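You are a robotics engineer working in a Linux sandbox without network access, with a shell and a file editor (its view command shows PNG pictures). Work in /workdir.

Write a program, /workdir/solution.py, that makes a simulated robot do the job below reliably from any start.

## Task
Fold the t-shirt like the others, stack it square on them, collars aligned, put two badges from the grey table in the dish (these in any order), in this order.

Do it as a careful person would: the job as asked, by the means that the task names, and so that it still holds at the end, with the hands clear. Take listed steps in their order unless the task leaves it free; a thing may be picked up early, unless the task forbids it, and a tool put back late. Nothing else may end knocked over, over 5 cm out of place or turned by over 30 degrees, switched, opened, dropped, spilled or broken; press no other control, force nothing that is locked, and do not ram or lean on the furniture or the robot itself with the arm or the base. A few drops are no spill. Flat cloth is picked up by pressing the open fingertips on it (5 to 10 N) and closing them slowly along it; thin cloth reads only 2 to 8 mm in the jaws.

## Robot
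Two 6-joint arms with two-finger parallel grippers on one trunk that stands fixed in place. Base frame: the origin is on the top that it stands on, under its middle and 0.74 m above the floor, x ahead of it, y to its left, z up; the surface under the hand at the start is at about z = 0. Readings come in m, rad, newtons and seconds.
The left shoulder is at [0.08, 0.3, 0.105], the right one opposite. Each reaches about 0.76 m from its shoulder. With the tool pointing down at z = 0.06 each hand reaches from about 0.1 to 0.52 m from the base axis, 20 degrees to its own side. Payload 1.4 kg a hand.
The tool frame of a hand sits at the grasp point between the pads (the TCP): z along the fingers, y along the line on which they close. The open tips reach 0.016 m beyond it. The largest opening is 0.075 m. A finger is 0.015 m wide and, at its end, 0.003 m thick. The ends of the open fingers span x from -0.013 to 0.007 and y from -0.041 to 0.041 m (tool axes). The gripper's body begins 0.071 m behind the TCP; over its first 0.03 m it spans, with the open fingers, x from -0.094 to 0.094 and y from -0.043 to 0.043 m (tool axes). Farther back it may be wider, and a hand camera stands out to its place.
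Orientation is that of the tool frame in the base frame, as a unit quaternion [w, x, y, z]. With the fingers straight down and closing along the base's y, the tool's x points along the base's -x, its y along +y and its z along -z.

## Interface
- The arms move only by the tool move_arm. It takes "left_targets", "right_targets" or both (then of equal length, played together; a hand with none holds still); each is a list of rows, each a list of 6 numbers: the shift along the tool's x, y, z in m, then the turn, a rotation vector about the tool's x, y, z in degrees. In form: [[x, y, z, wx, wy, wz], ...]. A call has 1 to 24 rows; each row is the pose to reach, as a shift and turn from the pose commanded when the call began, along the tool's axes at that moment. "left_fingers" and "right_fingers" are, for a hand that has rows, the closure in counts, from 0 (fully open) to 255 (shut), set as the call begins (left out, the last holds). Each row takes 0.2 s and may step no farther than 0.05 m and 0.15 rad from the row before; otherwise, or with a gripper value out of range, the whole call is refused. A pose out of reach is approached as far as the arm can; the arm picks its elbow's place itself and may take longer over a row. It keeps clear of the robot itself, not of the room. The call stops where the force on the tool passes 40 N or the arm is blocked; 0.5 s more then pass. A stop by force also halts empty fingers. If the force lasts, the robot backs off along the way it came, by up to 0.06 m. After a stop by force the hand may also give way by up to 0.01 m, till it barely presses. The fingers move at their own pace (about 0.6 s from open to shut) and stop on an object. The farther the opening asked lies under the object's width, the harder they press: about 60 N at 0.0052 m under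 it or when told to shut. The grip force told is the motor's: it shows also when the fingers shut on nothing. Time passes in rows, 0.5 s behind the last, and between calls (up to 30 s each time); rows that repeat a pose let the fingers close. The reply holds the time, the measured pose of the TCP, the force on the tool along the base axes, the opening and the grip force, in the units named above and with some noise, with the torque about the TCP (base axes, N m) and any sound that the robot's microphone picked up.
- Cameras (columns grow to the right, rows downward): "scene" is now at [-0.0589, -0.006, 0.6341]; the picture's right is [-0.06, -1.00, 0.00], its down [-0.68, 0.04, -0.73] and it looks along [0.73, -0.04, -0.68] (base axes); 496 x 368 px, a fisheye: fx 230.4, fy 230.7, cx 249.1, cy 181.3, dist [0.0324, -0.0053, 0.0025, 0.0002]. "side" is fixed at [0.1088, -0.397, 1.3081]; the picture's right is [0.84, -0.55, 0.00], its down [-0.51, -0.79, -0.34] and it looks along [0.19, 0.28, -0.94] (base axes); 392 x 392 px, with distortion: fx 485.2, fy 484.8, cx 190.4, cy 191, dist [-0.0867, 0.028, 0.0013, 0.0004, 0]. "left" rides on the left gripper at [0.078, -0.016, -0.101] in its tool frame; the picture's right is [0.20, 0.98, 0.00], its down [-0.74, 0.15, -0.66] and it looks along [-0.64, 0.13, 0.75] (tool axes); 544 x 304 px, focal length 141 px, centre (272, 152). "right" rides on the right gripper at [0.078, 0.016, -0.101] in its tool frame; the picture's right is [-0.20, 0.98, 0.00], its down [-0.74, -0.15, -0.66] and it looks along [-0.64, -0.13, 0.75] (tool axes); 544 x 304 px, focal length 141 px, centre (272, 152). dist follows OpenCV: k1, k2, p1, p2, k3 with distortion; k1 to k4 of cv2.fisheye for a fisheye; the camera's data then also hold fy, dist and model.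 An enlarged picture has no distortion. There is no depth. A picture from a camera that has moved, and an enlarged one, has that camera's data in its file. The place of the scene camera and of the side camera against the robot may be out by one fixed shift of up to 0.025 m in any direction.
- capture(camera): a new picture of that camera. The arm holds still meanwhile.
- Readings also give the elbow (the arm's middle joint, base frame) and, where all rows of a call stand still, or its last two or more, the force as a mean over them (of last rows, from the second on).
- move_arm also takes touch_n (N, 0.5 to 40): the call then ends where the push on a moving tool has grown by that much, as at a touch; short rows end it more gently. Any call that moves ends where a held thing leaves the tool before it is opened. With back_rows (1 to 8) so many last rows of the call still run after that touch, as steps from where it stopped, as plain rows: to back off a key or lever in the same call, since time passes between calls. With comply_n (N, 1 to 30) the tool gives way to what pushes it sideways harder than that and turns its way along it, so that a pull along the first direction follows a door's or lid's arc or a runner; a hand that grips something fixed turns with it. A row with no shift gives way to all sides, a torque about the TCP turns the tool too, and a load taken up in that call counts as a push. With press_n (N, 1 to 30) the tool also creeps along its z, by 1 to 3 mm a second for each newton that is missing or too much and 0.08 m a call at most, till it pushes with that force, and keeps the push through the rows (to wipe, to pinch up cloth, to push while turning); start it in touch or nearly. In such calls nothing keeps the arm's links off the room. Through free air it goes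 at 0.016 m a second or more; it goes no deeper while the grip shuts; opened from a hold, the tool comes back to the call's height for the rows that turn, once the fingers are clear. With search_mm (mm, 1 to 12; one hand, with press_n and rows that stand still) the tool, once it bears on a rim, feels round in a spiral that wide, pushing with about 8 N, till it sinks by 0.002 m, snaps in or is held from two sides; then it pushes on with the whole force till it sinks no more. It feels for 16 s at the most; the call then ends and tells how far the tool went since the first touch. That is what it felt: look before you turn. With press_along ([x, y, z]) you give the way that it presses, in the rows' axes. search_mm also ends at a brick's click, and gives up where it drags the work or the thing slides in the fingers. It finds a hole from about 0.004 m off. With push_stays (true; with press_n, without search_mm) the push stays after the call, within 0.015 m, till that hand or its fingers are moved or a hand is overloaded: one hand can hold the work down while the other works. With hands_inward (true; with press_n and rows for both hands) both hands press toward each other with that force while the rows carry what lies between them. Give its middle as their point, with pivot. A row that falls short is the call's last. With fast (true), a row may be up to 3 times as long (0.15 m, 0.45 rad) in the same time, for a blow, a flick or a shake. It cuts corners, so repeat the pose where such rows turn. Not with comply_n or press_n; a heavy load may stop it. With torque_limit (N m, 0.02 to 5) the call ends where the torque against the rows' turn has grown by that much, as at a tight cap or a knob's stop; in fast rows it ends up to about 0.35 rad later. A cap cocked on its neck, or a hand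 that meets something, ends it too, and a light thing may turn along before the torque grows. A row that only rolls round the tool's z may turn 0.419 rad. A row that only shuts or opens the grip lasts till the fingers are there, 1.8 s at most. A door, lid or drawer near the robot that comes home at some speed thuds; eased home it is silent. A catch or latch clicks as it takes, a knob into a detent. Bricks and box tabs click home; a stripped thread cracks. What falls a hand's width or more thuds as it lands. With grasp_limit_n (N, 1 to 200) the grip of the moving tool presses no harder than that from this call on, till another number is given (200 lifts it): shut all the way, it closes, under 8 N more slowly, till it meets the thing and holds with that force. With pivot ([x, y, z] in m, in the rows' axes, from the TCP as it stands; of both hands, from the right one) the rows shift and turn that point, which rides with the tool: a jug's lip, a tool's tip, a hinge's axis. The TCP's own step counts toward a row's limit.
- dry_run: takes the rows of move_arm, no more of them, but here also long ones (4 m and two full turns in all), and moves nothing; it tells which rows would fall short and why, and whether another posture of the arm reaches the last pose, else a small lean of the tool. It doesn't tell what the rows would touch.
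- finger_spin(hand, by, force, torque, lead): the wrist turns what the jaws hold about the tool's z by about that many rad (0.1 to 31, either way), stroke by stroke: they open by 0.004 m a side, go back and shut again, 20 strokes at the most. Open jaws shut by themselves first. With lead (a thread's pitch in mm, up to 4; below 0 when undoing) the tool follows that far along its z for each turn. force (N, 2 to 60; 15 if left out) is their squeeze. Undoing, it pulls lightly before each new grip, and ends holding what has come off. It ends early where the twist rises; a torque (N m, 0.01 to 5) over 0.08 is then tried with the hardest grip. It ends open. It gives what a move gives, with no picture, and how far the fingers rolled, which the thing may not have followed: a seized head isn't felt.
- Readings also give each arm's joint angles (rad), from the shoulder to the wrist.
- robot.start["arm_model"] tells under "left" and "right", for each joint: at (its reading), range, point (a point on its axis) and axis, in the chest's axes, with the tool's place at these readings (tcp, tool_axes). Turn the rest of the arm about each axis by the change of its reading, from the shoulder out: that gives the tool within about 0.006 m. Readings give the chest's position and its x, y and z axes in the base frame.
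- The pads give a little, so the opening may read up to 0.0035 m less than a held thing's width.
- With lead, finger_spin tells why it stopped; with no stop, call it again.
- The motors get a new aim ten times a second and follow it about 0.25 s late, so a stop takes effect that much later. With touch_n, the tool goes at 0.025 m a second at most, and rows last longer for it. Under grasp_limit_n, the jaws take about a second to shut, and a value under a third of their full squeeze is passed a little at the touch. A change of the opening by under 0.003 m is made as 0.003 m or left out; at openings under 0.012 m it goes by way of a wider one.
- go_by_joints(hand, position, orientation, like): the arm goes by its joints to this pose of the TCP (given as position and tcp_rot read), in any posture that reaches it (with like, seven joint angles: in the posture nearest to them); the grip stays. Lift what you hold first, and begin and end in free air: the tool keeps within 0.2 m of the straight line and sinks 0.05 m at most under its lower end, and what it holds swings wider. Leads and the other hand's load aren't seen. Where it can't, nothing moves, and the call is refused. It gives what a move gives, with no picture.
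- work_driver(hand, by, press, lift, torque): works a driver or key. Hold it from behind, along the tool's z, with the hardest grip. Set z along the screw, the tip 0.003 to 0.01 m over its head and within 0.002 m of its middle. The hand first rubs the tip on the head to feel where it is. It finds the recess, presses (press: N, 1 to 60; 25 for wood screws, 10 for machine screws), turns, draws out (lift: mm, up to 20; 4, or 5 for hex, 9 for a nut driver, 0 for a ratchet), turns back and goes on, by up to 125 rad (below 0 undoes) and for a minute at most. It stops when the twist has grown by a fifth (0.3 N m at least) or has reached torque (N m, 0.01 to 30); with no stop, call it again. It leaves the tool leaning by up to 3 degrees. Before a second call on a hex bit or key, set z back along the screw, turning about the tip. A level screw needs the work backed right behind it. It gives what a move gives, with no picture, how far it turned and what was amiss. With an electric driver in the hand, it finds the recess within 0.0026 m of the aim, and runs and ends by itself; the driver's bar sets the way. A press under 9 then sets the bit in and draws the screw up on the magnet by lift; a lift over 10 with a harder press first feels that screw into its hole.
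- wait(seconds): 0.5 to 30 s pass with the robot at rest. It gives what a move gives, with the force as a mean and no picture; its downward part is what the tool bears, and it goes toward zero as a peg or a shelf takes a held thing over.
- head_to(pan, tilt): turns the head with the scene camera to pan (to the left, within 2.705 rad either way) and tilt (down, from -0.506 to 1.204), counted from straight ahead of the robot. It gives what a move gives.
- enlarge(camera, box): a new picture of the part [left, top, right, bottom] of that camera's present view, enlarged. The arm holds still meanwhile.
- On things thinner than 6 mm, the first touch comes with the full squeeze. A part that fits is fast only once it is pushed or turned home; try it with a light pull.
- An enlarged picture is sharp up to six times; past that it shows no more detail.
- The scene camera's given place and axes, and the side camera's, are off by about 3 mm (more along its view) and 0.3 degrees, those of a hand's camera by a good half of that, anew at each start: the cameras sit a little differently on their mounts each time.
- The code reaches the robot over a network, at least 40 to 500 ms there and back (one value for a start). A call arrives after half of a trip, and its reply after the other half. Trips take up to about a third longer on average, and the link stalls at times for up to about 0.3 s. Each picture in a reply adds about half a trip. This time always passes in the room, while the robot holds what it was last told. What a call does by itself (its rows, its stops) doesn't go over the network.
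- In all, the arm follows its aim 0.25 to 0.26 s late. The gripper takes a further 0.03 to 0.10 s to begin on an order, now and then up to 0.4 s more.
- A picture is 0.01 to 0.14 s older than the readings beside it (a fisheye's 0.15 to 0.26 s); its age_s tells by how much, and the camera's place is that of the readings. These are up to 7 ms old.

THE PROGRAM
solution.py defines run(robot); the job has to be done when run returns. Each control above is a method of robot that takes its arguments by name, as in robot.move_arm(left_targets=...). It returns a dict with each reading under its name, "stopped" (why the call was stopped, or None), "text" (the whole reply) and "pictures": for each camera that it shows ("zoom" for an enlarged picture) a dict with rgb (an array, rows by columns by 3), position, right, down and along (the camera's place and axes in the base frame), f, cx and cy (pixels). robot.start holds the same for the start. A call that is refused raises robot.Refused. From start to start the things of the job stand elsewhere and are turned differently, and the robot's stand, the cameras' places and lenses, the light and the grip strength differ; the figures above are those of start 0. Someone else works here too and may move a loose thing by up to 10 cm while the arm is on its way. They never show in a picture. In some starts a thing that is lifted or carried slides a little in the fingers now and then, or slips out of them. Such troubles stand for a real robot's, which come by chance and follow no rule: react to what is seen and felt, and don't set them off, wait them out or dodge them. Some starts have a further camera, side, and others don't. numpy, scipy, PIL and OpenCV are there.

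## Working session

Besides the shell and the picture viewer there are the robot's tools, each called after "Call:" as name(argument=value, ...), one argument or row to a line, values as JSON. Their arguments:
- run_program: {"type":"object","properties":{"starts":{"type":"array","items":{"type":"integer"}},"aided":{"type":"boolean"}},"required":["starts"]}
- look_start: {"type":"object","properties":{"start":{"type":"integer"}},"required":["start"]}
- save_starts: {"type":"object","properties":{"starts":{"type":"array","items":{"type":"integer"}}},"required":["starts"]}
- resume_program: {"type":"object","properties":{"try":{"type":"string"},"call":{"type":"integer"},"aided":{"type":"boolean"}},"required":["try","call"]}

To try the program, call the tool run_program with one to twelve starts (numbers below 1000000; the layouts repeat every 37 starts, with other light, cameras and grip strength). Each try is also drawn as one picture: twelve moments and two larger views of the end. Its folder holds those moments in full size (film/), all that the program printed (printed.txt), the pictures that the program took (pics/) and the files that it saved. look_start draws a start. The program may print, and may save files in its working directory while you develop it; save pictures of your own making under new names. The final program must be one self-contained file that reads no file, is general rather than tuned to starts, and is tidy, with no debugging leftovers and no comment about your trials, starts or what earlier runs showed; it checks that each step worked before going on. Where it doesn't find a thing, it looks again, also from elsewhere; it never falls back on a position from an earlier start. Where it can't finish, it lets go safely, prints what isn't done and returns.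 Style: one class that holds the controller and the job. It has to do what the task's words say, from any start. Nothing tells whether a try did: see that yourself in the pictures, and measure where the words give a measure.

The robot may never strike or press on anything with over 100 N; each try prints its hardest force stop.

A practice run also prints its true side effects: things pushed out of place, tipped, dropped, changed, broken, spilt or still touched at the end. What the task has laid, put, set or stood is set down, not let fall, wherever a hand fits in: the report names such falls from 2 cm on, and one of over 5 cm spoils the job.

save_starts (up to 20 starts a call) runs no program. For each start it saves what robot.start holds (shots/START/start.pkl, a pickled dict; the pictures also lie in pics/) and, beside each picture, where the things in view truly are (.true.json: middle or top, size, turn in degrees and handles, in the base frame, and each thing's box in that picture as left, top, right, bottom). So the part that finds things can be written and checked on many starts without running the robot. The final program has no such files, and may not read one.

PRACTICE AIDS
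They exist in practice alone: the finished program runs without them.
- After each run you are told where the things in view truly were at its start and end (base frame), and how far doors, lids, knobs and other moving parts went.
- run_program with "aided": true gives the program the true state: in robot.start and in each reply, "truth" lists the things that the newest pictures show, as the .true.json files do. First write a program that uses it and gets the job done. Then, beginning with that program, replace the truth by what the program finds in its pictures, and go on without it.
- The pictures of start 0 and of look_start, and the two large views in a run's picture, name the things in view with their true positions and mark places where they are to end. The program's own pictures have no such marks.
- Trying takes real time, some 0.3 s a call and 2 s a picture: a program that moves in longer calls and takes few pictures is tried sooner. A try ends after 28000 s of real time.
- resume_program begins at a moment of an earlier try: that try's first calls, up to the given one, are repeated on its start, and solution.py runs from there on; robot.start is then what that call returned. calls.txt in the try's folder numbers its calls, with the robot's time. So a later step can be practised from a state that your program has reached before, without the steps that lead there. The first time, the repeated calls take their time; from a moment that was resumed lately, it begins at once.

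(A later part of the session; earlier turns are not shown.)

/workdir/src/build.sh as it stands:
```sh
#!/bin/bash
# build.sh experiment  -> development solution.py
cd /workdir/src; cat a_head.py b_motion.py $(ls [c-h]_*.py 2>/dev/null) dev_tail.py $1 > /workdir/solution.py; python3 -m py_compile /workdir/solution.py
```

```bash
cd /workdir; ls; ls src dev; cat build.sh; cat src/a_head.py
```

```text
__pycache__
dev
pics
runs
shots
solution.py
src
start0
v
dev:
cal.py
core.py
e1.py
e10.py
e11.py
e12.py
e13.py
e14.py
e15.py
e16.py
e17.py
e18.py
e19.py
e2.py
e20.py
e21.py
e22.py
e3.py
e4.py
e5.py
e6.py
e7.py
e8.py
e9.py
edges.py
geo.py
heap.py
lay.py
lib.py
m.py
mont.py
mont2.py
o.py
reach.py
summ.py
summ2.py
t2.py
t_ik.py
t_plan.py
t_rigid.py
x11.py
x15.py
x9.py

src:
a_head.py
b_motion.py
build.sh
c_vision.py
dev_tail.py
e_pile.py
f_cloth.py
x1.py
x_survey.py
"""Fold a t-shirt, stack it on the pile of folded ones and put two badges in the dish.

All planning is done in a frame in which the pile lies on the robot's left; where it lies on
the right, readings, pictures and commands are mirrored on their way in and out.
"""
import itertools

import cv2
import numpy as np
from scipy import ndimage, optimize
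from scipy.spatial.transform import Rotation

HANDS = ("left", "right")
OTHER = {"left": "right", "right": "left"}
SIDE = {"left": 1.0, "right": -1.0}
X, Y, Z = np.eye(3)
DOWN = np.diag([-1.0, 1.0, -1.0])

# The arms: joint ranges without the fixed joint, and the fingers' widest opening.
JOINT_LOW = np.array([-2.5, -1.536, 0.035, -1.536, 0.035, -2.059])
JOINT_HIGH = np.array([2.5, 2.059, 3.054, 1.536, 3.107, 2.059])
FULL_OPENING = 0.075
ROW_TIME = 0.2

# Pictures are redrawn as maps of the table on this grid of x (rows) and y (columns).
CELL = 0.002
MAP_X = np.arange(0.70, -0.12, -CELL)
MAP_Y = np.arange(0.85, -0.85, -CELL)
GRID = np.stack(np.meshgrid(MAP_X, MAP_Y, indexing="ij"), -1)
HEAD_TILT = 0.85
PLATE_HOLES = (0.06, 0.229)    # middle of the four bolt holes at the inner end of an arm's foot plate

# Length, width and height of the rigid things.
PILE = (0.208, 0.174, 0.062)
DISH = (0.13, 0.11, 0.03)
BADGE = (0.054, 0.034, 0.016)

# Where the hands wait (radius, azimuth, height, pitch), to leave other parts of the table in view.
FRONT, ASIDE, ACROSS = (0.28, 0.12, 0.18, 0.2), (0.28, 0.9, 0.18, 0.2), (0.48, -1.0, 0.17, 0.7)
PILE_MARGIN = 0.011             # by how much the pile's bulk passes the outline that it shows
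PACKAGE_HEIGHT = 0.022          # of the folded shirt
TIPS = 0.024                    # height of the TCP when the open fingertips are about to touch
#CONSTANTS


def unit(vector):
    vector = np.asarray(vector, float)
    return vector / max(np.linalg.norm(vector), 1e-9)


def wrap(angle):
    return (angle + np.pi) % (2 * np.pi) - np.pi


def about(axis, angle):
    """Rotation matrix (or matrices) about an axis."""
    return Rotation.from_rotvec(np.multiply.outer(angle, unit(axis))).as_matrix()


def heading(angle):
    return np.array([np.cos(angle), np.sin(angle), 0.0])


def bearing(vector):
    return np.arctan2(vector[1], vector[0])


def at_height(point, z):
    return np.array([point[0], point[1], z], float)


def distance(a, b):
    """Distance between two points, seen from above."""
    return float(np.hypot(a[0] - b[0], a[1] - b[1]))


def compose(pose, step):
    """Poses (x, y, yaw) reached by steps that are told in the poses' own frames."""
    cos, sin = np.cos(pose[..., 2]), np.sin(pose[..., 2])
    return np.stack([pose[..., 0] + cos * step[..., 0] - sin * step[..., 1],
                     pose[..., 1] + sin * step[..., 0] + cos * step[..., 1], pose[..., 2] + step[..., 2]], -1)


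def project(picture, points):
    """Pixel coordinates of points in a pinhole or fisheye picture."""
    rays = np.asarray(points, float) - picture["position"]
    x, y, z = (rays @ picture[axis] for axis in ("right", "down", "along"))
    if picture.get("model") == "fisheye":
        radius = np.maximum(np.hypot(x, y), 1e-9)
        angle = np.arctan2(radius, z)
        scale = angle * np.polyval([*picture["dist"][3::-1], 1.0], angle ** 2) / radius
    else:
        scale = 1 / np.maximum(z, 1e-3)
    return np.stack([x * scale * picture["f"] + picture["cx"],
                     y * scale * picture.get("fy", picture["f"]) + picture["cy"]], -1)


def sample(picture, points):
    """The picture's colours at a grid of points; black where it does not show them."""
    pixels = project(picture, points).astype(np.float32) - 0.5
    return cv2.remap(picture["rgb"], pixels[..., 0], pixels[..., 1], cv2.INTER_LINEAR).astype(np.float32)


def level(z):
    """The map's grid as points at this height."""
    return np.dstack([GRID, np.full(GRID.shape[:2], z)])


def cells(points):
    """Map coordinates (column, row) of points."""
    points = np.asarray(points, float)
    return np.stack([MAP_Y[0] - points[..., 1], MAP_X[0] - points[..., 0]], -1) / CELL


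def filled(points):
    """Map mask of the convex hull of points."""
    mask = np.zeros(GRID.shape[:2], np.uint8)
    cv2.fillConvexPoly(mask, cv2.convexHull(np.round(cells(points)).astype(np.int32)), 1)
    return mask > 0


def disc(radius):
    size = 2 * int(round(radius / CELL)) + 1
    return cv2.getStructuringElement(cv2.MORPH_ELLIPSE, (size, size))


def morph(mask, operation, radius):
    return cv2.morphologyEx(mask.astype(np.uint8), operation, disc(radius)) > 0


def blobs(mask):
    """The connected parts of a mask, largest first."""
    count, labels, stats, _ = cv2.connectedComponentsWithStats(mask.astype(np.uint8))
    return [labels == 1 + k for k in np.argsort(-stats[1:, cv2.CC_STAT_AREA])[:min(count - 1, 12)]]


def rectangle(centre, yaw, length, width):
    """Corners of a level rectangle whose length lies along the yaw."""
    along, across = heading(yaw) * length / 2, heading(yaw + np.pi / 2) * width / 2
    return at_height(centre, 0) + np.array([along + across, along - across, -along - across, across - along])


def colours(picture, points):
    """Masks of cloth, its print, red and blue at a grid of points, judged against the table's grey."""
    rgb = sample(picture, points)
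    plain = (rgb.min(-1) > 0.7 * rgb.max(-1)) & (rgb.min(-1) > 45)
    grey = np.median(rgb[plain], axis=0) if plain.sum() > 100 else np.full(3, 120.0)
    red, green, blue = np.moveaxis((rgb + 4) / (grey + 4), -1, 0)
    cloth = (blue < 0.6 * green) & (green > 0.2)
    return {"cloth": cloth,
            "print": cloth & (red > 0.35) & ((green < 0.7 * red) | (green > 0.98 * red)),
            "red": (red > 1.22 * green) & (red > 1.22 * blue) & (blue > 0.75 * green) & (red > 0.5),
            "blue": (blue > 1.4 * red) & (blue > 1.15 * green) & (blue > 0.2)}


def solid(mask, radius):
    """The mask with its specks taken out and its cracks and holes filled."""
    return morph(ndimage.binary_fill_holes(morph(mask, cv2.MORPH_CLOSE, radius)), cv2.MORPH_OPEN, 0.004)


def seen_on_table(camera, points):
    """Where raised points appear on a map of the table."""
    return camera + (points - camera) * camera[2] / (camera[2] - points[..., 2:])


def box_shadow(camera, pose, size, margin=0.0):
    """Map mask of what a box at (x, y, yaw) covers, seen from the camera."""
    corners = rectangle(pose, pose[2], size[0] + 2 * margin, size[1] + 2 * margin)
    return filled(np.r_[corners, seen_on_table(camera, corners + size[2] * Z)])


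def fit_box(mask, camera, size, seeds):
    """The (x, y, yaw) at which a box's outline follows the mask's best, and the share that does."""
    inside = mask.astype(np.uint8)
    depth = CELL * (cv2.distanceTransform(inside, cv2.DIST_L2, 5) - cv2.distanceTransform(1 - inside, cv2.DIST_L2, 5))
    shares = np.linspace(0.14, 0.86, 10)[:, None]

    def misfit(pose):
        corners = rectangle(pose, pose[2], *size[:2])
        outline = []
        for start, end in zip(corners, np.roll(corners, -1, 0)):
            middle = (start + end) / 2
            faces_camera = (camera - middle) @ (middle - at_height(pose, 0)) > 0
            edge = start + (end - start) * shares
            outline.append(edge if faces_camera else seen_on_table(camera, edge + size[2] * Z))
        return ndimage.map_coordinates(depth, cells(np.concatenate(outline)).T[::-1], order=1, mode="nearest")

    fits = [optimize.least_squares(misfit, seed, loss="cauchy", f_scale=0.005, x_scale=[1, 1, 10], max_nfev=25)
            for seed in seeds]
    best = min(fits, key=lambda fit: fit.cost)
    return best.x, float(np.mean(np.abs(best.fun) < 0.004 + 0.02 * size[0]))


def first_edge(rgb, ignored):
    """Index of the first row at which a straight edge runs across most of a strip of the map."""
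    smooth = np.log(cv2.blur(rgb, (9, 3)) + 10)
    steps = np.where(ignored[2:-2, :, None], np.nan, smooth[4:] - smooth[:-4])
    steps[:, 0] = 0
    tint = steps[..., 2] - steps[..., 0]
    strength = np.abs(np.nanmedian(steps.mean(-1), axis=1)) + 3 * np.abs(np.nanmedian(tint, axis=1))
    first = np.argmax(strength > min(0.07, 0.6 * strength.max()))
    return first + np.argmax(strength[first:first + 8]) + 2


def seeds_at(camera, spot, size):
    """First guesses at the pose of a box whose middle shows at this spot of the map."""
    middle = camera[:2] + (spot - camera[:2]) * (1 - size[2] / 2 / camera[2])
    return [np.r_[middle, yaw] for yaw in np.arange(4) * np.pi / 4]
cat: build.sh: No such file or directory
```

```bash
cd /workdir; cat src/b_motion.py
```

```text
class ShirtJob:
    """Controller and job. A step that fails raises RuntimeError, and is then tried afresh."""

    def __init__(self, robot):
        self.robot = robot
        self.state = dict(robot.start)
        self.mirror = 1
        self.camera_shift = np.zeros(3)
        self.overview = None
        self.table_far = self.table_left = self.table_right = None
        self.middle = 0.0           # y of the line along which the shirt is laid out
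        self.pile = None            # (x, y, yaw) of the pile as last seen
        self.pile_home = None       # where the pile lay before it was moved
        self.dish_home = None       # where the dish stood before it was moved
        self.stacked = False

    # ---------------------------------------------------------------- readings and kinematics

    def call(self, control, **arguments):
        try:
            reply = getattr(self.robot, control)(**arguments)
        except self.robot.Refused as refusal:
            raise RuntimeError(f"{control} was refused: {refusal}") from refusal
        self.state.update(reply)
        return reply

    def real(self, hand):
        return hand if self.mirror > 0 else OTHER[hand]

    def flip(self):
        return np.diag([1.0, self.mirror, 1.0])

    def position(self, hand):
        return self.flip() @ self.state[self.real(hand) + "_position"]

    def rotation(self, hand):
        w, x, y, z = self.state[self.real(hand) + "_tcp_rot"]
        return self.flip() @ Rotation.from_quat([x, y, z, w]).as_matrix() @ self.flip()

    def pose(self, hand):
        return self.position(hand), self.rotation(hand)

    def gap(self, hand):
        return self.state[self.real(hand) + "_finger_gap"]

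    @staticmethod
    def base(hand):
        return np.array([0.06, 0.3 * SIDE[hand], 0.0])

    def azimuth(self, hand, point):
        return bearing(point - self.base(hand))

    def polar(self, hand, radius, azimuth, z):
        return self.base(hand) + radius * heading(azimuth) + z * Z

    def joints(self, hand, point, rotation):
        """Joint angles for tool poses, and how far they stay from the arm's limits."""
        wrist = point - rotation @ [0.044, 0.0, 0.1665] - self.base(hand)
        radius = np.hypot(wrist[..., 0], wrist[..., 1])
        azimuth = np.arctan2(wrist[..., 1], wrist[..., 0])
        local = about(Z, -azimuth) @ rotation
        pitch = np.arctan2(local[..., 0, 2], -local[..., 2, 2])
        out = radius - 0.02 - 0.0738 * np.sin(pitch)
        up = wrist[..., 2] - 0.105 + 0.0738 * np.cos(pitch)
        upper, fore = 0.264, 0.2523
        cosine = (out ** 2 + up ** 2 - upper ** 2 - fore ** 2) / (2 * upper * fore)
        bend = np.arccos(np.clip(cosine, -1, 1))
        shoulder = np.arctan2(out, up) - np.arctan2(fore * np.sin(bend), upper + fore * np.cos(bend))
        elbow = bend + 0.2403
        axis = local[..., 0, :] * np.cos(pitch)[..., None] + local[..., 2, :] * np.sin(pitch)[..., None]
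        angles = np.stack([azimuth, shoulder, elbow, np.pi - pitch - shoulder - elbow,
                           np.pi / 2 + np.arcsin(np.clip(local[..., 1, 2], -1, 1)),
                           np.arctan2(axis[..., 1], -axis[..., 0])], -1)
        margin = np.minimum(angles - JOINT_LOW, JOINT_HIGH - angles).min(-1)
        margin = np.minimum(margin, np.where(cosine < 1, bend - 0.3, -cosine))
        return angles, np.minimum(margin, 5 * (radius - 0.05))

    def reachable(self, hand, point, rotation):
        """The pose, tilted in the arm's plane by as little as brings it within reach."""
        point = np.array(point, float)
        tilts = np.arange(-0.8, 2.0, 0.02)
        choices = about(heading(self.azimuth(hand, point) - np.pi / 2), tilts) @ rotation
        margin = self.joints(hand, point, choices)[1]
        return point, choices[np.argmin(np.where(margin > 0.06, np.abs(tilts), 10 - margin))]

    def aimed(self, hand, point, pitch=0.0, lean=0.0, roll=0.0):
        """A pose told by the tool's angles against the arm's plane."""
        point = np.array(point, float)
        wrist = Rotation.from_euler("YXZ", [-pitch, lean, roll]).as_matrix()
        return self.reachable(hand, point, about(Z, self.azimuth(hand, point)) @ wrist @ DOWN)

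    def wrist_angles(self, hand, point, rotation):
        local = about(Z, -self.azimuth(hand, point)) @ rotation @ DOWN
        return Rotation.from_matrix(local).as_euler("YXZ") * [-1, 1, 1]

    def gripping(self, hand, point, closing, along=-Z, camera=None):
        """A pose told by the fingers' direction and the line on which they close."""
        point, along = np.array(point, float), unit(along)
        closing = unit(closing - along * (closing @ along))
        choices = [np.c_[np.cross(way, along), way, along] for way in (closing, -closing)]
        if camera is None:
            camera = self.base(hand) - at_height(point, 0)
        return self.reachable(hand, point, max(choices, key=lambda rotation: rotation[:, 0] @ camera))

    # ---------------------------------------------------------------- motion

    def rows(self, paths, speed):
        """Paths of poses, one for each moving hand, cut into rows that are played together."""
        most_turn = 0.28 if speed > 0.24 else 0.135
        rows = {hand: [self.pose(hand)] for hand in paths}

        def turn(start, end):
            return Rotation.from_matrix(end[1] @ start[1].T).as_rotvec()

        def between(start, end, share):
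            rotation = Rotation.from_rotvec(turn(start, end) * share).as_matrix() @ start[1]
            return start[0] + (end[0] - start[0]) * share, rotation

        def shares(starts, ends):
            count = max(max(np.linalg.norm(ends[hand][0] - starts[hand][0]) / (speed * ROW_TIME),
                            np.linalg.norm(turn(starts[hand], ends[hand])) / most_turn) for hand in paths)
            count = max(1, int(np.ceil(count - 0.03)))
            return np.arange(1, count + 1) / count

        for goals in zip(*paths.values()):
            starts = {hand: rows[hand][-1] for hand in paths}
            goals = {hand: self.reachable(hand, *goal) for hand, goal in zip(paths, goals)}
            for share in shares(starts, goals):
                last = {hand: rows[hand][-1] for hand in paths}
                step = {hand: self.reachable(hand, *between(starts[hand], goals[hand], share)) for hand in paths}
                for part in shares(last, step):
                    for hand in paths:
                        rows[hand].append(between(last[hand], step[hand], part))
        return {hand: poses[1:] for hand, poses in rows.items()}

    def targets(self, start, poses):
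        """Poses as the shifts and turns that the robot takes, counted from a starting pose."""
        origin, axes = start
        signs = np.array([1, self.mirror, 1, self.mirror, 1, self.mirror])
        return [(signs * np.r_[axes.T @ (point - origin),
                               Rotation.from_matrix(axes.T @ rotation).as_rotvec(degrees=True)]).tolist()
                for point, rotation in poses]

    def fingers(self, hands, opening):
        if opening is None:
            return {}
        return {self.real(hand) + "_fingers": int(255 * (1 - opening / FULL_OPENING)) for hand in hands}

    def move(self, paths, speed=0.2, opening=None, **options):
        """Play the paths and check that the hands got there."""
        rows = self.rows(paths, speed)
        starts = {hand: self.pose(hand) for hand in paths}
        options.update(self.fingers(paths, opening), fast=speed > 0.24)
        for first in range(0, len(rows[next(iter(paths))]), 24):
            for hand in paths:
                batch = rows[hand][first:first + 24]
                options[self.real(hand) + "_targets"] = self.targets(starts[hand], batch)
                starts[hand] = batch[-1]
            stopped = self.call("move_arm", **options)["stopped"]
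            if stopped:
                raise RuntimeError(f"the arm stopped: {stopped}")
            if any(np.linalg.norm(self.position(hand) - starts[hand][0]) > 0.03 for hand in paths):
                self.note('short', self.state['text'][-400:])
                raise RuntimeError("the arm fell short")

    def stay(self, hands, count, opening=None, **options):
        """Rows that stand still, for the fingers to move or the tool to press."""
        options.update({self.real(hand) + "_targets": [[0.0] * 6] * count for hand in hands})
        return self.call("move_arm", **options, **self.fingers(hands, opening))

    def feasible(self, paths):
        """Whether the arms can follow these paths without meeting the robot itself."""
        if any(self.joints(hand, *pose)[1] < 0.03 for hand in paths for pose in paths[hand]):
            return False
        rows = {self.real(hand) + "_targets": self.targets(self.pose(hand), paths[hand]) for hand in paths}
        return "fall short" not in self.call("dry_run", **rows)["text"]

    def route(self, hand, goal, start=None, height=0.13):
        """A way to a pose: up to a safe height, round the arm's base, and down."""
        start = start or self.pose(hand)
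        ends = [np.r_[distance(point, self.base(hand)), self.azimuth(hand, point), max(point[2], height),
                      self.wrist_angles(hand, point, rotation)] for point, rotation in (start, goal)]
        path = [self.reachable(hand, at_height(start[0], ends[0][2]), start[1])]
        for share in (0.25, 0.5, 0.75):
            radius, azimuth, z, *angles = ends[0] + (ends[1] - ends[0]) * share
            path.append(self.aimed(hand, self.polar(hand, max(radius, 0.24), azimuth, z), *angles))
        return path + [self.reachable(hand, at_height(goal[0], ends[1][2]), goal[1]), goal]

    def travel(self, goals, speed=0.4, opening=None, height=0.13):
        self.move({hand: self.route(hand, goal, height=height) for hand, goal in goals.items()}, speed, opening)

    def shifted(self, hand, shift, pose=None):
        point, rotation = pose or self.pose(hand)
        return self.reachable(hand, point + shift, rotation)

    def park(self, left=FRONT, right=ASIDE):
        """Both hands to their waiting places."""
        goals = {hand: self.aimed(hand, self.polar(hand, radius, azimuth * SIDE[hand], z), pitch)
                 for hand, (radius, azimuth, z, pitch) in zip(HANDS, (left, right))}
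        goals = {hand: goal for hand, goal in goals.items() if np.linalg.norm(self.position(hand) - goal[0]) > 0.03}
        if goals:
            self.travel(goals)

    # ---------------------------------------------------------------- pictures

    def placed(self, picture, shift):
        """The picture with its camera corrected and mirrored into the planning frame."""
        axes = {axis: self.flip() @ picture[axis] for axis in ("right", "down", "along")}
        return {**picture, **axes, "position": self.flip() @ (picture["position"] + shift)}

    def scene(self):
        """The head camera's whole view."""
        self.overview = self.call("capture", camera="scene")["pictures"]["scene"]
        return self.placed(self.overview, self.camera_shift)

    def close_up(self, points):
        """An enlarged picture of the part of the head camera's view that holds these points."""
        pixels = project(self.placed(self.overview, self.camera_shift), points)
        size = np.array(self.overview["rgb"].shape[1::-1])
        box = np.r_[np.clip(pixels.min(0), 0, size - 8), np.clip(pixels.max(0), 8, size)]
        reply = self.call("enlarge", camera="scene", box=[int(edge) for edge in box])
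        return self.placed(reply["pictures"]["zoom"], self.camera_shift)

    def hand_view(self, hand):
        name = self.real(hand)
        return self.placed(self.call("capture", camera=name)["pictures"][name], 0.0)
```

```bash
cd /workdir; cat src/c_vision.py
```

```text
    def calibrate(self):
        """Find the head camera's shift from the bolt holes in the arms' foot plates."""
        pictures, pixels, places = [], [], []
        for side in (1, -1):
            place = np.array([PLATE_HOLES[0], side * PLATE_HOLES[1], 0.0])
            picture = self.close_up(rectangle(place, 0, 0.14, 0.14))
            grey = cv2.GaussianBlur(cv2.cvtColor(picture["rgb"], cv2.COLOR_RGB2GRAY), (0, 0), 1.5)
            bright = grey > np.mean(np.percentile(grey, [15, 60]))
            _, _, stats, centres = cv2.connectedComponentsWithStats(bright.astype(np.uint8))
            holes = [centre for (_, _, width, height, area), centre in zip(stats, centres)
                     if 40 < area < 500 and area > 0.6 * width * height and 0.6 < width / height < 1.6]
            if len(holes) == 4:
                pictures.append(picture)
                pixels.append(np.mean(holes, axis=0) + 0.5)
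                places.append(place)

        def misfit(shift):
            errors = [project(picture, place - shift) - pixel for picture, pixel, place in zip(pictures, pixels, places)]
            return np.concatenate([*errors, 100 * shift])

        self.camera_shift = self.camera_shift + optimize.least_squares(misfit, np.zeros(3)).x

    def find_table(self, picture):
        """The table's far edge and its two ends."""
        rgb, masks = sample(picture, level(0)), colours(picture, level(0))
        ignored = morph(masks["cloth"] | masks["blue"], cv2.MORPH_DILATE, 0.02)
        rows, span = np.nonzero(MAP_X > 0.44)[0][::-1], np.abs(MAP_Y) < 0.35
        self.table_far = MAP_X[rows[first_edge(rgb[rows][:, span], ignored[rows][:, span])]]
        span = (MAP_X > -0.04) & (MAP_X < self.table_far)
        ends = []
        for side in (1, -1):
            columns = np.nonzero(side * MAP_Y > 0.3)[0][::-side]
            ends.append(MAP_Y[columns[first_edge(rgb[span][:, columns].swapaxes(0, 1), ignored[span][:, columns].T)]])
        self.table_left, self.table_right = ends

    def find_pile(self, masks, camera):
        """The pile's (x, y, yaw), with the yaw pointing from the collar to the fold."""
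        cloth = solid(masks["cloth"], 0.004) & (GRID[..., 0] < self.table_far + 0.08)
        depth = cv2.distanceTransform(cloth.astype(np.uint8), cv2.DIST_L2, 5) * CELL
        seeds = []
        while depth.max() > 0.05 and len(seeds) < 16:
            peak = GRID[np.unravel_index(np.argmax(depth), depth.shape)]
            seeds += seeds_at(camera, peak, PILE)
            depth[np.linalg.norm(GRID - peak, axis=-1) < 0.1] = 0
        if not seeds:
            return None, 0.0
        pose, quality = fit_box(cloth, camera, PILE, seeds)
        top = seen_on_table(camera, rectangle(pose, pose[2], 0.9 * PILE[0], 0.7 * PILE[1]) + PILE[2] * Z)
        marks = masks["print"] & filled(top)
        if marks.any() and (GRID[marks].mean(0) - top.mean(0)[:2]) @ heading(pose[2])[:2] < 0:
            pose[2] += np.pi
        return np.array([*pose[:2], wrap(pose[2])]), quality

    def find_boxes(self, mask, camera, size):
        """Poses of the things of this size and colour on the table, the clearest first."""
        on_table = ((GRID[..., 0] < self.table_far + 0.03) & (GRID[..., 1] < self.table_left)
                    & (GRID[..., 1] > self.table_right - 0.05))
        found = []
        for blob in blobs(morph(mask & on_table, cv2.MORPH_CLOSE, 0.01)):
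            blob = filled(GRID[blob])
            if 0.5 < blob.sum() * CELL ** 2 / (size[0] * size[1]) < 3.5:
                found.append(fit_box(blob, camera, size, seeds_at(camera, GRID[blob].mean(0), size)))
        return [pose for pose, quality in sorted(found, key=lambda fit: -fit[1]) if quality > 0.6]

    def survey(self):
        """Calibrate, find the table and the pile, and choose the planning frame."""
        self.call("head_to", pan=0.0, tilt=HEAD_TILT)
        self.park(FRONT, FRONT)
        self.scene()
        self.calibrate()
        pictures = [self.scene()]
        for stance in ((ACROSS, FRONT), (FRONT, ACROSS)):
            self.park(*stance)
            pictures.append(self.scene())
        self.find_table(pictures[0])
        views = [colours(picture, level(0)) for picture in pictures]
        masks = {name: np.any([view[name] for view in views], axis=0) for name in ("cloth", "print")}
        pile, quality = self.find_pile(masks, pictures[0]["position"])
        self.note('survey', self.camera_shift, self.table_far, self.table_left, self.table_right, pile, quality)
        if quality < 0.3:
            raise RuntimeError("the pile was not found")
        if pile[1] < 0:
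            self.mirror = -self.mirror
            self.table_left, self.table_right = -self.table_right, -self.table_left
            pile = pile * [1, -1, -1]
        self.pile = pile
        self.middle = max(-0.04, self.table_right + 0.36)

    def look_at_pile(self):
        """Measure the pile anew near where it is thought to be."""
        size = (*PILE[:2], PILE[2] + PACKAGE_HEIGHT * self.stacked)
        cloth = np.zeros(GRID.shape[:2], bool)
        for left in (FRONT, ACROSS) if self.pile[1] > 0.39 else (FRONT,):
            self.park(left)
            picture = self.keep('pile', self.close_up(rectangle(self.pile, 0, 0.44, 0.44) + 0.04 * Z))
            cloth |= colours(picture, level(0))["cloth"]
        shifts = [np.r_[reach * heading(angle)[:2], 0] for reach in (0.03, 0.08) for angle in np.arange(5) * 1.26]
        pose, quality = fit_box(solid(cloth, 0.004), picture["position"], size, [self.pile + shift for shift in shifts])
        self.note('pile seen', pose, quality, self.slabs())
        if quality < 0.3:
            raise RuntimeError("the pile was not seen clearly")
        self.pile = pose
        return pose
```

```bash
cd /workdir; cat src/e_pile.py src/f_cloth.py src/dev_tail.py src/x1.py
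```

```text
    # ---------------------------------------------------------------- the pile

    @staticmethod
    def strokes():
        """The arcs along which two fingertips can steer the pile, in the pile's own frame.

        Each has the fingers' (x, y, direction of push), the pile's poses on the way, and a cost.
        """
        contacts, courses, costs = [], [], []
        for side, slant, bend in itertools.product(range(4), np.arange(-4, 5) * 0.1,
                                                   (0, 0.8, -0.8, 1.8, -1.8, 3, -3, 5, -5, 7, -7)):
            normal, depth = side * np.pi / 2, PILE[side % 2] / 2 + PILE_MARGIN
            offset = -depth * np.tan(slant) - 0.006 * bend
            if abs(offset) < 0.052:
                contact = np.clip(offset, -0.044, 0.044) * heading(normal + np.pi / 2) - (depth + 0.004) * heading(normal)
                turns = bend * 0.02 * np.arange(23)
                steps = 0.02 * np.exp(1j * (normal + slant + (turns[1:] + turns[:-1]) / 2))
                course = np.r_[0, np.cumsum(steps)]
                contacts.append([*contact[:2], normal])
                courses.append(np.c_[course.real, course.imag, turns])
                costs.append(slant ** 2 + 0.003 * bend ** 2)
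        return np.array(contacts), np.array(courses), np.array(costs)

    def can_push(self, piles, contacts, blocked):
        """Along each course of the pile, up to where the table is free and the hand has room."""
        rim = np.array([[x, y, 0] for x in (-1, 0, 1) for y in (-1, 0, 1) if x or y])
        free = piles[..., 0] < self.table_far - 0.09
        for point in rim * (np.array(PILE) / 2 + PILE_MARGIN):
            column, row = np.moveaxis(cells(compose(piles, point)).astype(int), -1, 0)
            free &= ~blocked[np.clip(row, 0, len(MAP_X) - 1), np.clip(column, 0, len(MAP_Y) - 1)]
        free[..., :2] = True
        x, y, normal = np.moveaxis(compose(piles, contacts), -1, 0)
        base = self.base("left")
        radius, azimuth = np.hypot(x - base[0], y - base[1]), np.arctan2(y - base[1], x - base[0])
        free &= y + 0.094 * np.abs(np.sin(normal)) + 0.043 * np.abs(np.cos(normal)) < self.table_left + 0.02
        free &= radius < (0.5 + 0.06 * np.cos(normal - azimuth) if self.stacked else 0.57)
        free &= (x > 0.12) | (y > 0.4)
        free &= np.abs(piles[..., 2] - piles[..., :1, 2]) < 1.7
        ways = []
        for roll in np.abs(wrap(normal - azimuth)), np.abs(wrap(normal - azimuth + np.pi)):
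            clear = radius > np.where((roll > 0.7) & (roll < 1.6), 0.14, 0.175) + 0.015 * (np.arange(piles.shape[-2]) == 0)
            ways.append(np.logical_and.accumulate(free & clear & (roll < 1.9), axis=-1))
        return ways[0] | ways[1]

    def plan_push(self, goal, slack, blocked, banned):
        """The first stroke (contact, course) of the shortest series that takes the pile to the goal."""
        contacts, courses, costs = self.strokes()
        states, firsts, spent = self.pile[None], None, np.zeros(1)
        for _ in range(6):
            piles = compose(states[:, None, None], courses)
            possible = self.can_push(piles, contacts[:, None], blocked)
            possible[..., 0] = False
            if firsts is None:
                possible[:, [any(np.allclose(contact, ban, atol=0.02) for ban in banned) for contact in contacts]] = False
            state, stroke, step = np.nonzero(possible)
            if not len(state):
                break
            states, spent = piles[possible], spent[state] + costs[stroke] + 0.02 * step
            firsts = np.c_[stroke, step] if firsts is None else firsts[state]
            errors = np.c_[states[:, :2] - goal[:2], wrap(states[:, 2] - goal[2])]
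            misses = np.linalg.norm(errors / slack, axis=1)
            if misses.min() < 0.7:
                stroke, step = firsts[np.argmin(np.where(misses < 0.7, misses + spent, np.inf))]
                return contacts[stroke], courses[stroke, :step + 1]
            order = np.argsort(np.linalg.norm(errors * [1, 1, 0.15], axis=1) + 0.03 * spent)[:40000]
            distinct = np.unique(np.round(states[order] / [0.03, 0.03, 0.25]), axis=0, return_index=True)[1]
            kept = order[np.sort(distinct)[:120]]
            states, firsts, spent = states[kept], firsts[kept], spent[kept]
        raise RuntimeError("no way was found to slide the pile")

    def push_pile(self, contact, course):
        """Push with both fingertips against one side; False if the arm cannot."""
        places = compose(compose(self.pile, course), contact)
        places = places[np.unique(np.linspace(0, len(places) - 1, 7).astype(int))]
        lean = 0.25 if self.stacked else 0.0

        def touching(place, way, back=0.0):
            forward, across = heading(place[2]), heading(place[2] + np.pi / 2)
            point = at_height(place, TIPS) - back * forward
            slope = min(lean, (self.table_left - 0.075 - point[1]) / 0.09) if forward[1] < -0.5 else lean
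            point, rotation = self.gripping("left", point, across, max(slope, -0.25) * forward - Z, way * forward)
            return point + (0.04 * abs(rotation[2, 1]) + 0.003) * Z, rotation

        for way in (-1, 1):
            start, end = touching(places[0], way, 0.02), touching(places[-1], way, 0.015)
            above = self.shifted("left", 0.09 * Z, start)
            path = [touching(place, way) for place in places]
            if self.feasible({"left": self.route("left", above) + [start] + path + [end]}):
                break
        else:
            return False
        self.note('push', contact, course[-1], way, [self.wrist_angles('left', *path[k]).round(2).tolist() for k in (0, -1)])
        self.travel({"left": above}, opening=FULL_OPENING)
        self.move({"left": [start]}, speed=0.1)
        if self.position("left")[2] > start[0][2] + 0.012:
            self.move({"left": [above]})
            return True
        self.move({"left": path}, speed=0.1)
        self.pile = compose(self.pile, course[-1])
        self.keep('pushed', self.close_up(rectangle(self.pile, 0, 0.4, 0.4) + 0.04 * Z))
        self.move({"left": [end, self.shifted("left", 0.1 * Z, end)]})
        return True

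    def shift_pile(self, goal, slack, keep_off=None):
        """Bring the pile to within the slack (x, y, yaw) of a pose, looking after each stroke."""
        blocked = (GRID[..., 1] > self.table_left + 0.01) | (GRID[..., 0] < 0.0)
        blocked |= (GRID[..., 0] < 0.105) & (GRID[..., 1] < 0.41)
        if keep_off is not None:
            blocked |= keep_off
        for _ in range(9):
            pile = self.look_at_pile()
            if np.linalg.norm(np.r_[pile[:2] - goal[:2], wrap(pile[2] - goal[2])] / slack) < 1:
                return
            if self.pile_home is None:
                self.pile_home = pile
            banned = []
            while True:
                contact, course = self.plan_push(goal, slack, blocked, banned)
                if self.push_pile(contact, course):
                    break
                self.note('banned', contact)
                banned.append(contact)
        raise RuntimeError("the pile did not get to its place")

    # ---------------------------------------------------------------- handling cloth

    def look_at_shirt(self, z=0.004):
        """Map masks of the shirt and of its print."""
        self.park()
        picture = self.keep('shirt', self.close_up(rectangle([0.33, self.middle], 0, 0.56, 0.7)))
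        masks = colours(picture, level(z))
        camera = picture["position"] - z * Z
        cloth = masks["cloth"] & ~box_shadow(camera, self.pile, (*PILE[:2], PILE[2] - z), PILE_MARGIN)
        parts = blobs(solid(cloth & (GRID[..., 0] < self.table_far + 0.03), 0.004))
        if not parts or parts[0].sum() * CELL ** 2 < 0.008:
            raise RuntimeError("the shirt was not found")
        return parts[0], masks["print"] & parts[0]

    def pinch(self, grips, opening=0.04):
        """Press the open fingertips on the cloth and close them, for each hand at its pose."""
        self.travel({hand: self.shifted(hand, 0.05 * Z, pose) for hand, pose in grips.items()},
                    opening=opening, height=0.12)
        for wider in (0.012, 0.024, None):
            self.move({hand: [pose] for hand, pose in grips.items()}, speed=0.15)
            self.stay(grips, 5, press_n=6)
            self.stay(grips, 1, opening=0.0)
            self.note('pinch', *[self.info(hand) for hand in grips])
            grips = {hand: pose for hand, pose in grips.items() if not self.holds(hand)}
            if not grips:
                return
            if wider:
                self.move({hand: [self.shifted(hand, 0.03 * Z, pose)] for hand, pose in grips.items()},
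                          opening=opening + wider)
        raise RuntimeError("the fingers caught no cloth")

    def holds(self, hand):
        return 0.0004 < self.gap(hand) < 0.02

    def release(self, hands=HANDS, back=0.0):
        """Let go of the cloth and draw the fingers out of it."""
        self.stay(hands, 1, opening=0.028)
        out = {hand: self.shifted(hand, -back * self.rotation(hand)[:, 2] + 0.005 * Z) for hand in hands}
        self.move({hand: [pose, self.shifted(hand, 0.07 * Z, pose)] for hand, pose in out.items()}, speed=0.24)

    def corner_grips(self, middle, yaw, width, leans, forward=0.0):
        """Poses of both hands astride the two ends of an edge that lies across the yaw.

        The hands lean in from the sides to keep clear of each other, and may be tipped forward.
        """
        along, across = heading(yaw), heading(yaw + np.pi / 2)
        tip = about(across, -forward)
        return {hand: self.gripping(hand, middle + SIDE[hand] * width / 2 * across, tip @ along,
                                    tip @ (-SIDE[hand] * np.sin(lean) * across - np.cos(lean) * Z),
                                    SIDE[hand] * across - 0.3 * along) for hand, lean in zip(HANDS, leans)}

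    def carry_cloth(self, poses, speed=0.15):
        """Move both hands through pairs of poses, and check that they still hold the cloth."""
        self.move({hand: [pair[hand] for pair in poses] for hand in HANDS}, speed)
        if not all(self.holds(hand) for hand in HANDS):
            raise RuntimeError("the cloth slipped out of the fingers")

    @staticmethod
    def measure_folded(mask):
        """Middle, yaw, length and width of a folded shirt that lies roughly along x."""
        points = GRID[mask]
        best = None
        for yaw in np.arange(-0.4, 0.4, 0.01):
            axes = about(Z, yaw)[:2, :2]
            low, high = np.percentile(points @ axes, [1, 99], axis=0)
            if best is None or np.prod(high - low) < np.prod(best[2]):
                best = at_height(axes @ (low + high) / 2, 0), yaw, high - low
        return best[0], best[1], *(best[2] / 0.98)

    def stack(self):
        """Lift the folded shirt by the corners of its fold and draw it onto the pile."""
        middle, yaw, length, width = self.measure_folded(self.look_at_shirt(0.012)[0])
        self.note('package', middle, yaw, length, width)
        inset, span, leans = 0.018, width - 0.036, (0.2, 0.7)
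        edge = middle + (length / 2 - inset) * heading(yaw)
        self.pinch(self.corner_grips(edge + (TIPS + 0.002) * Z, yaw, span, leans), opening=0.05)
        span += 0.008
        self.carry_cloth([self.corner_grips(edge - back * heading(yaw) + z * Z, yaw, span, leans, forward)
                          for back, z, forward in ((0.01, 0.1, 0.1), (0.06, 0.19, 0.3), (0.12, 0.3, 0.5))])
        self.keep('hang', self.close_up([[0.3, y, z] for y in (-0.2, 0.35) for z in (0, 0.4)]))

        def over_pile(ahead, z, forward):
            spot = at_height(self.pile, PILE[2] + z) + ahead * heading(self.pile[2])
            return self.corner_grips(spot, self.pile[2], span, leans, forward)

        near, far = -PILE[0] / 2 - PILE_MARGIN, length / 2 - inset
        self.carry_cloth([over_pile(near - 0.015, 0.24, 0.5), over_pile(near - 0.015, 0.19, 0.4)])
        self.keep('hang', self.close_up([[0.3, y, z] for y in (0.0, 0.45) for z in (0, 0.35)]))
        self.carry_cloth([over_pile(near + 0.06, 0.155, 0.3), over_pile(near + 0.14, 0.095, 0.1),
                          over_pile(far, TIPS + 0.008, 0.0)], speed=0.12)
        self.note('laid', self.info('left'), self.info('right'))
        self.keep('laid', self.close_up(rectangle(self.pile, 0, 0.36, 0.36) + 0.06 * Z))
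        self.release(back=0.02)
        self.stacked = True

import time, pickle
class Dev(ShirtJob):
    def __init__(self,robot):
        super().__init__(robot);self.t0=time.time();self.n=0
        if 'left_position' not in self.state: self.call('wait',seconds=0.5)
        self.calls=0
    def call(self,control,**a):
        self.calls=getattr(self,'calls',0)+1
        return super().call(control,**a)
    def note(self,*a):
        a=[np.round(x,3).tolist() if isinstance(x,(np.ndarray,float,np.floating)) else x for x in a]
        with open('log.txt','a') as f: print('[%5.0f|%5.0f|%3d]'%(self.state['time_s'],time.time()-self.t0,self.calls),*a,file=f)
    def info(self,h):
        s=self.state;r=self.real(h)
        return '%s p%s f%s gap%.4f'%(h[0],self.position(h).round(3).tolist(),s[r+'_force'],s[r+'_finger_gap'])
    def true(self,name): return [t for t in self.state.get('truth',[]) if t['name']==name]
    def memory(self): return {k:v for k,v in self.__dict__.items() if k not in('robot','state','t0','n','calls')}
    def keep(self,tag,pic,**extra):
        self.n+=1
        cv2.imwrite('k%02d_%s.jpg'%(self.n,tag),pic['rgb'][:,:,::-1],[1,92])
        pickle.dump((dict(pic),{k:v for k,v in self.state.items() if k!='pictures'},self.memory(),extra),open('k%02d_%s.pkl'%(self.n,tag),'wb'))
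        return pic
    def slabs(self):
        T=sorted(self.true('folded yellow t-shirt'),key=lambda t:t['centre'][2]);m=self.mirror
        return [(t['centre'][0],m*t['centre'][1],round(m*float(wrap(np.radians(t['yaw']-90))),2)) for t in T]
    def shirt(self):
        T=self.true('yellow t-shirt')
        return T and (np.array(T[0]['own_corners']+[T[0]['neck']])*[1,self.mirror,1]).round(2).tolist()
def run(robot):
    c=Dev(robot);c.call('head_to',pan=0.0,tilt=HEAD_TILT);c.park(FRONT,FRONT);c.scene();c.calibrate();c.find_table(c.scene())
    c.pile=np.array([0.264,0.234,0]);c.middle=-0.04
    try:
        c.shift_pile(np.array([0.365,0.28,0]),[0.025,0.02,0.2])
        c.stack();c.look_at_pile();c.keep('side',c.placed(c.call('capture',camera='side')['pictures']['side'],0));c.note(c.shirt(),c.true('yellow t-shirt'))
        c.shift_pile(c.pile_home,[0.025,0.025,0.25]);c.note(c.shirt())
    except RuntimeError as e: c.note('failed',e)
```

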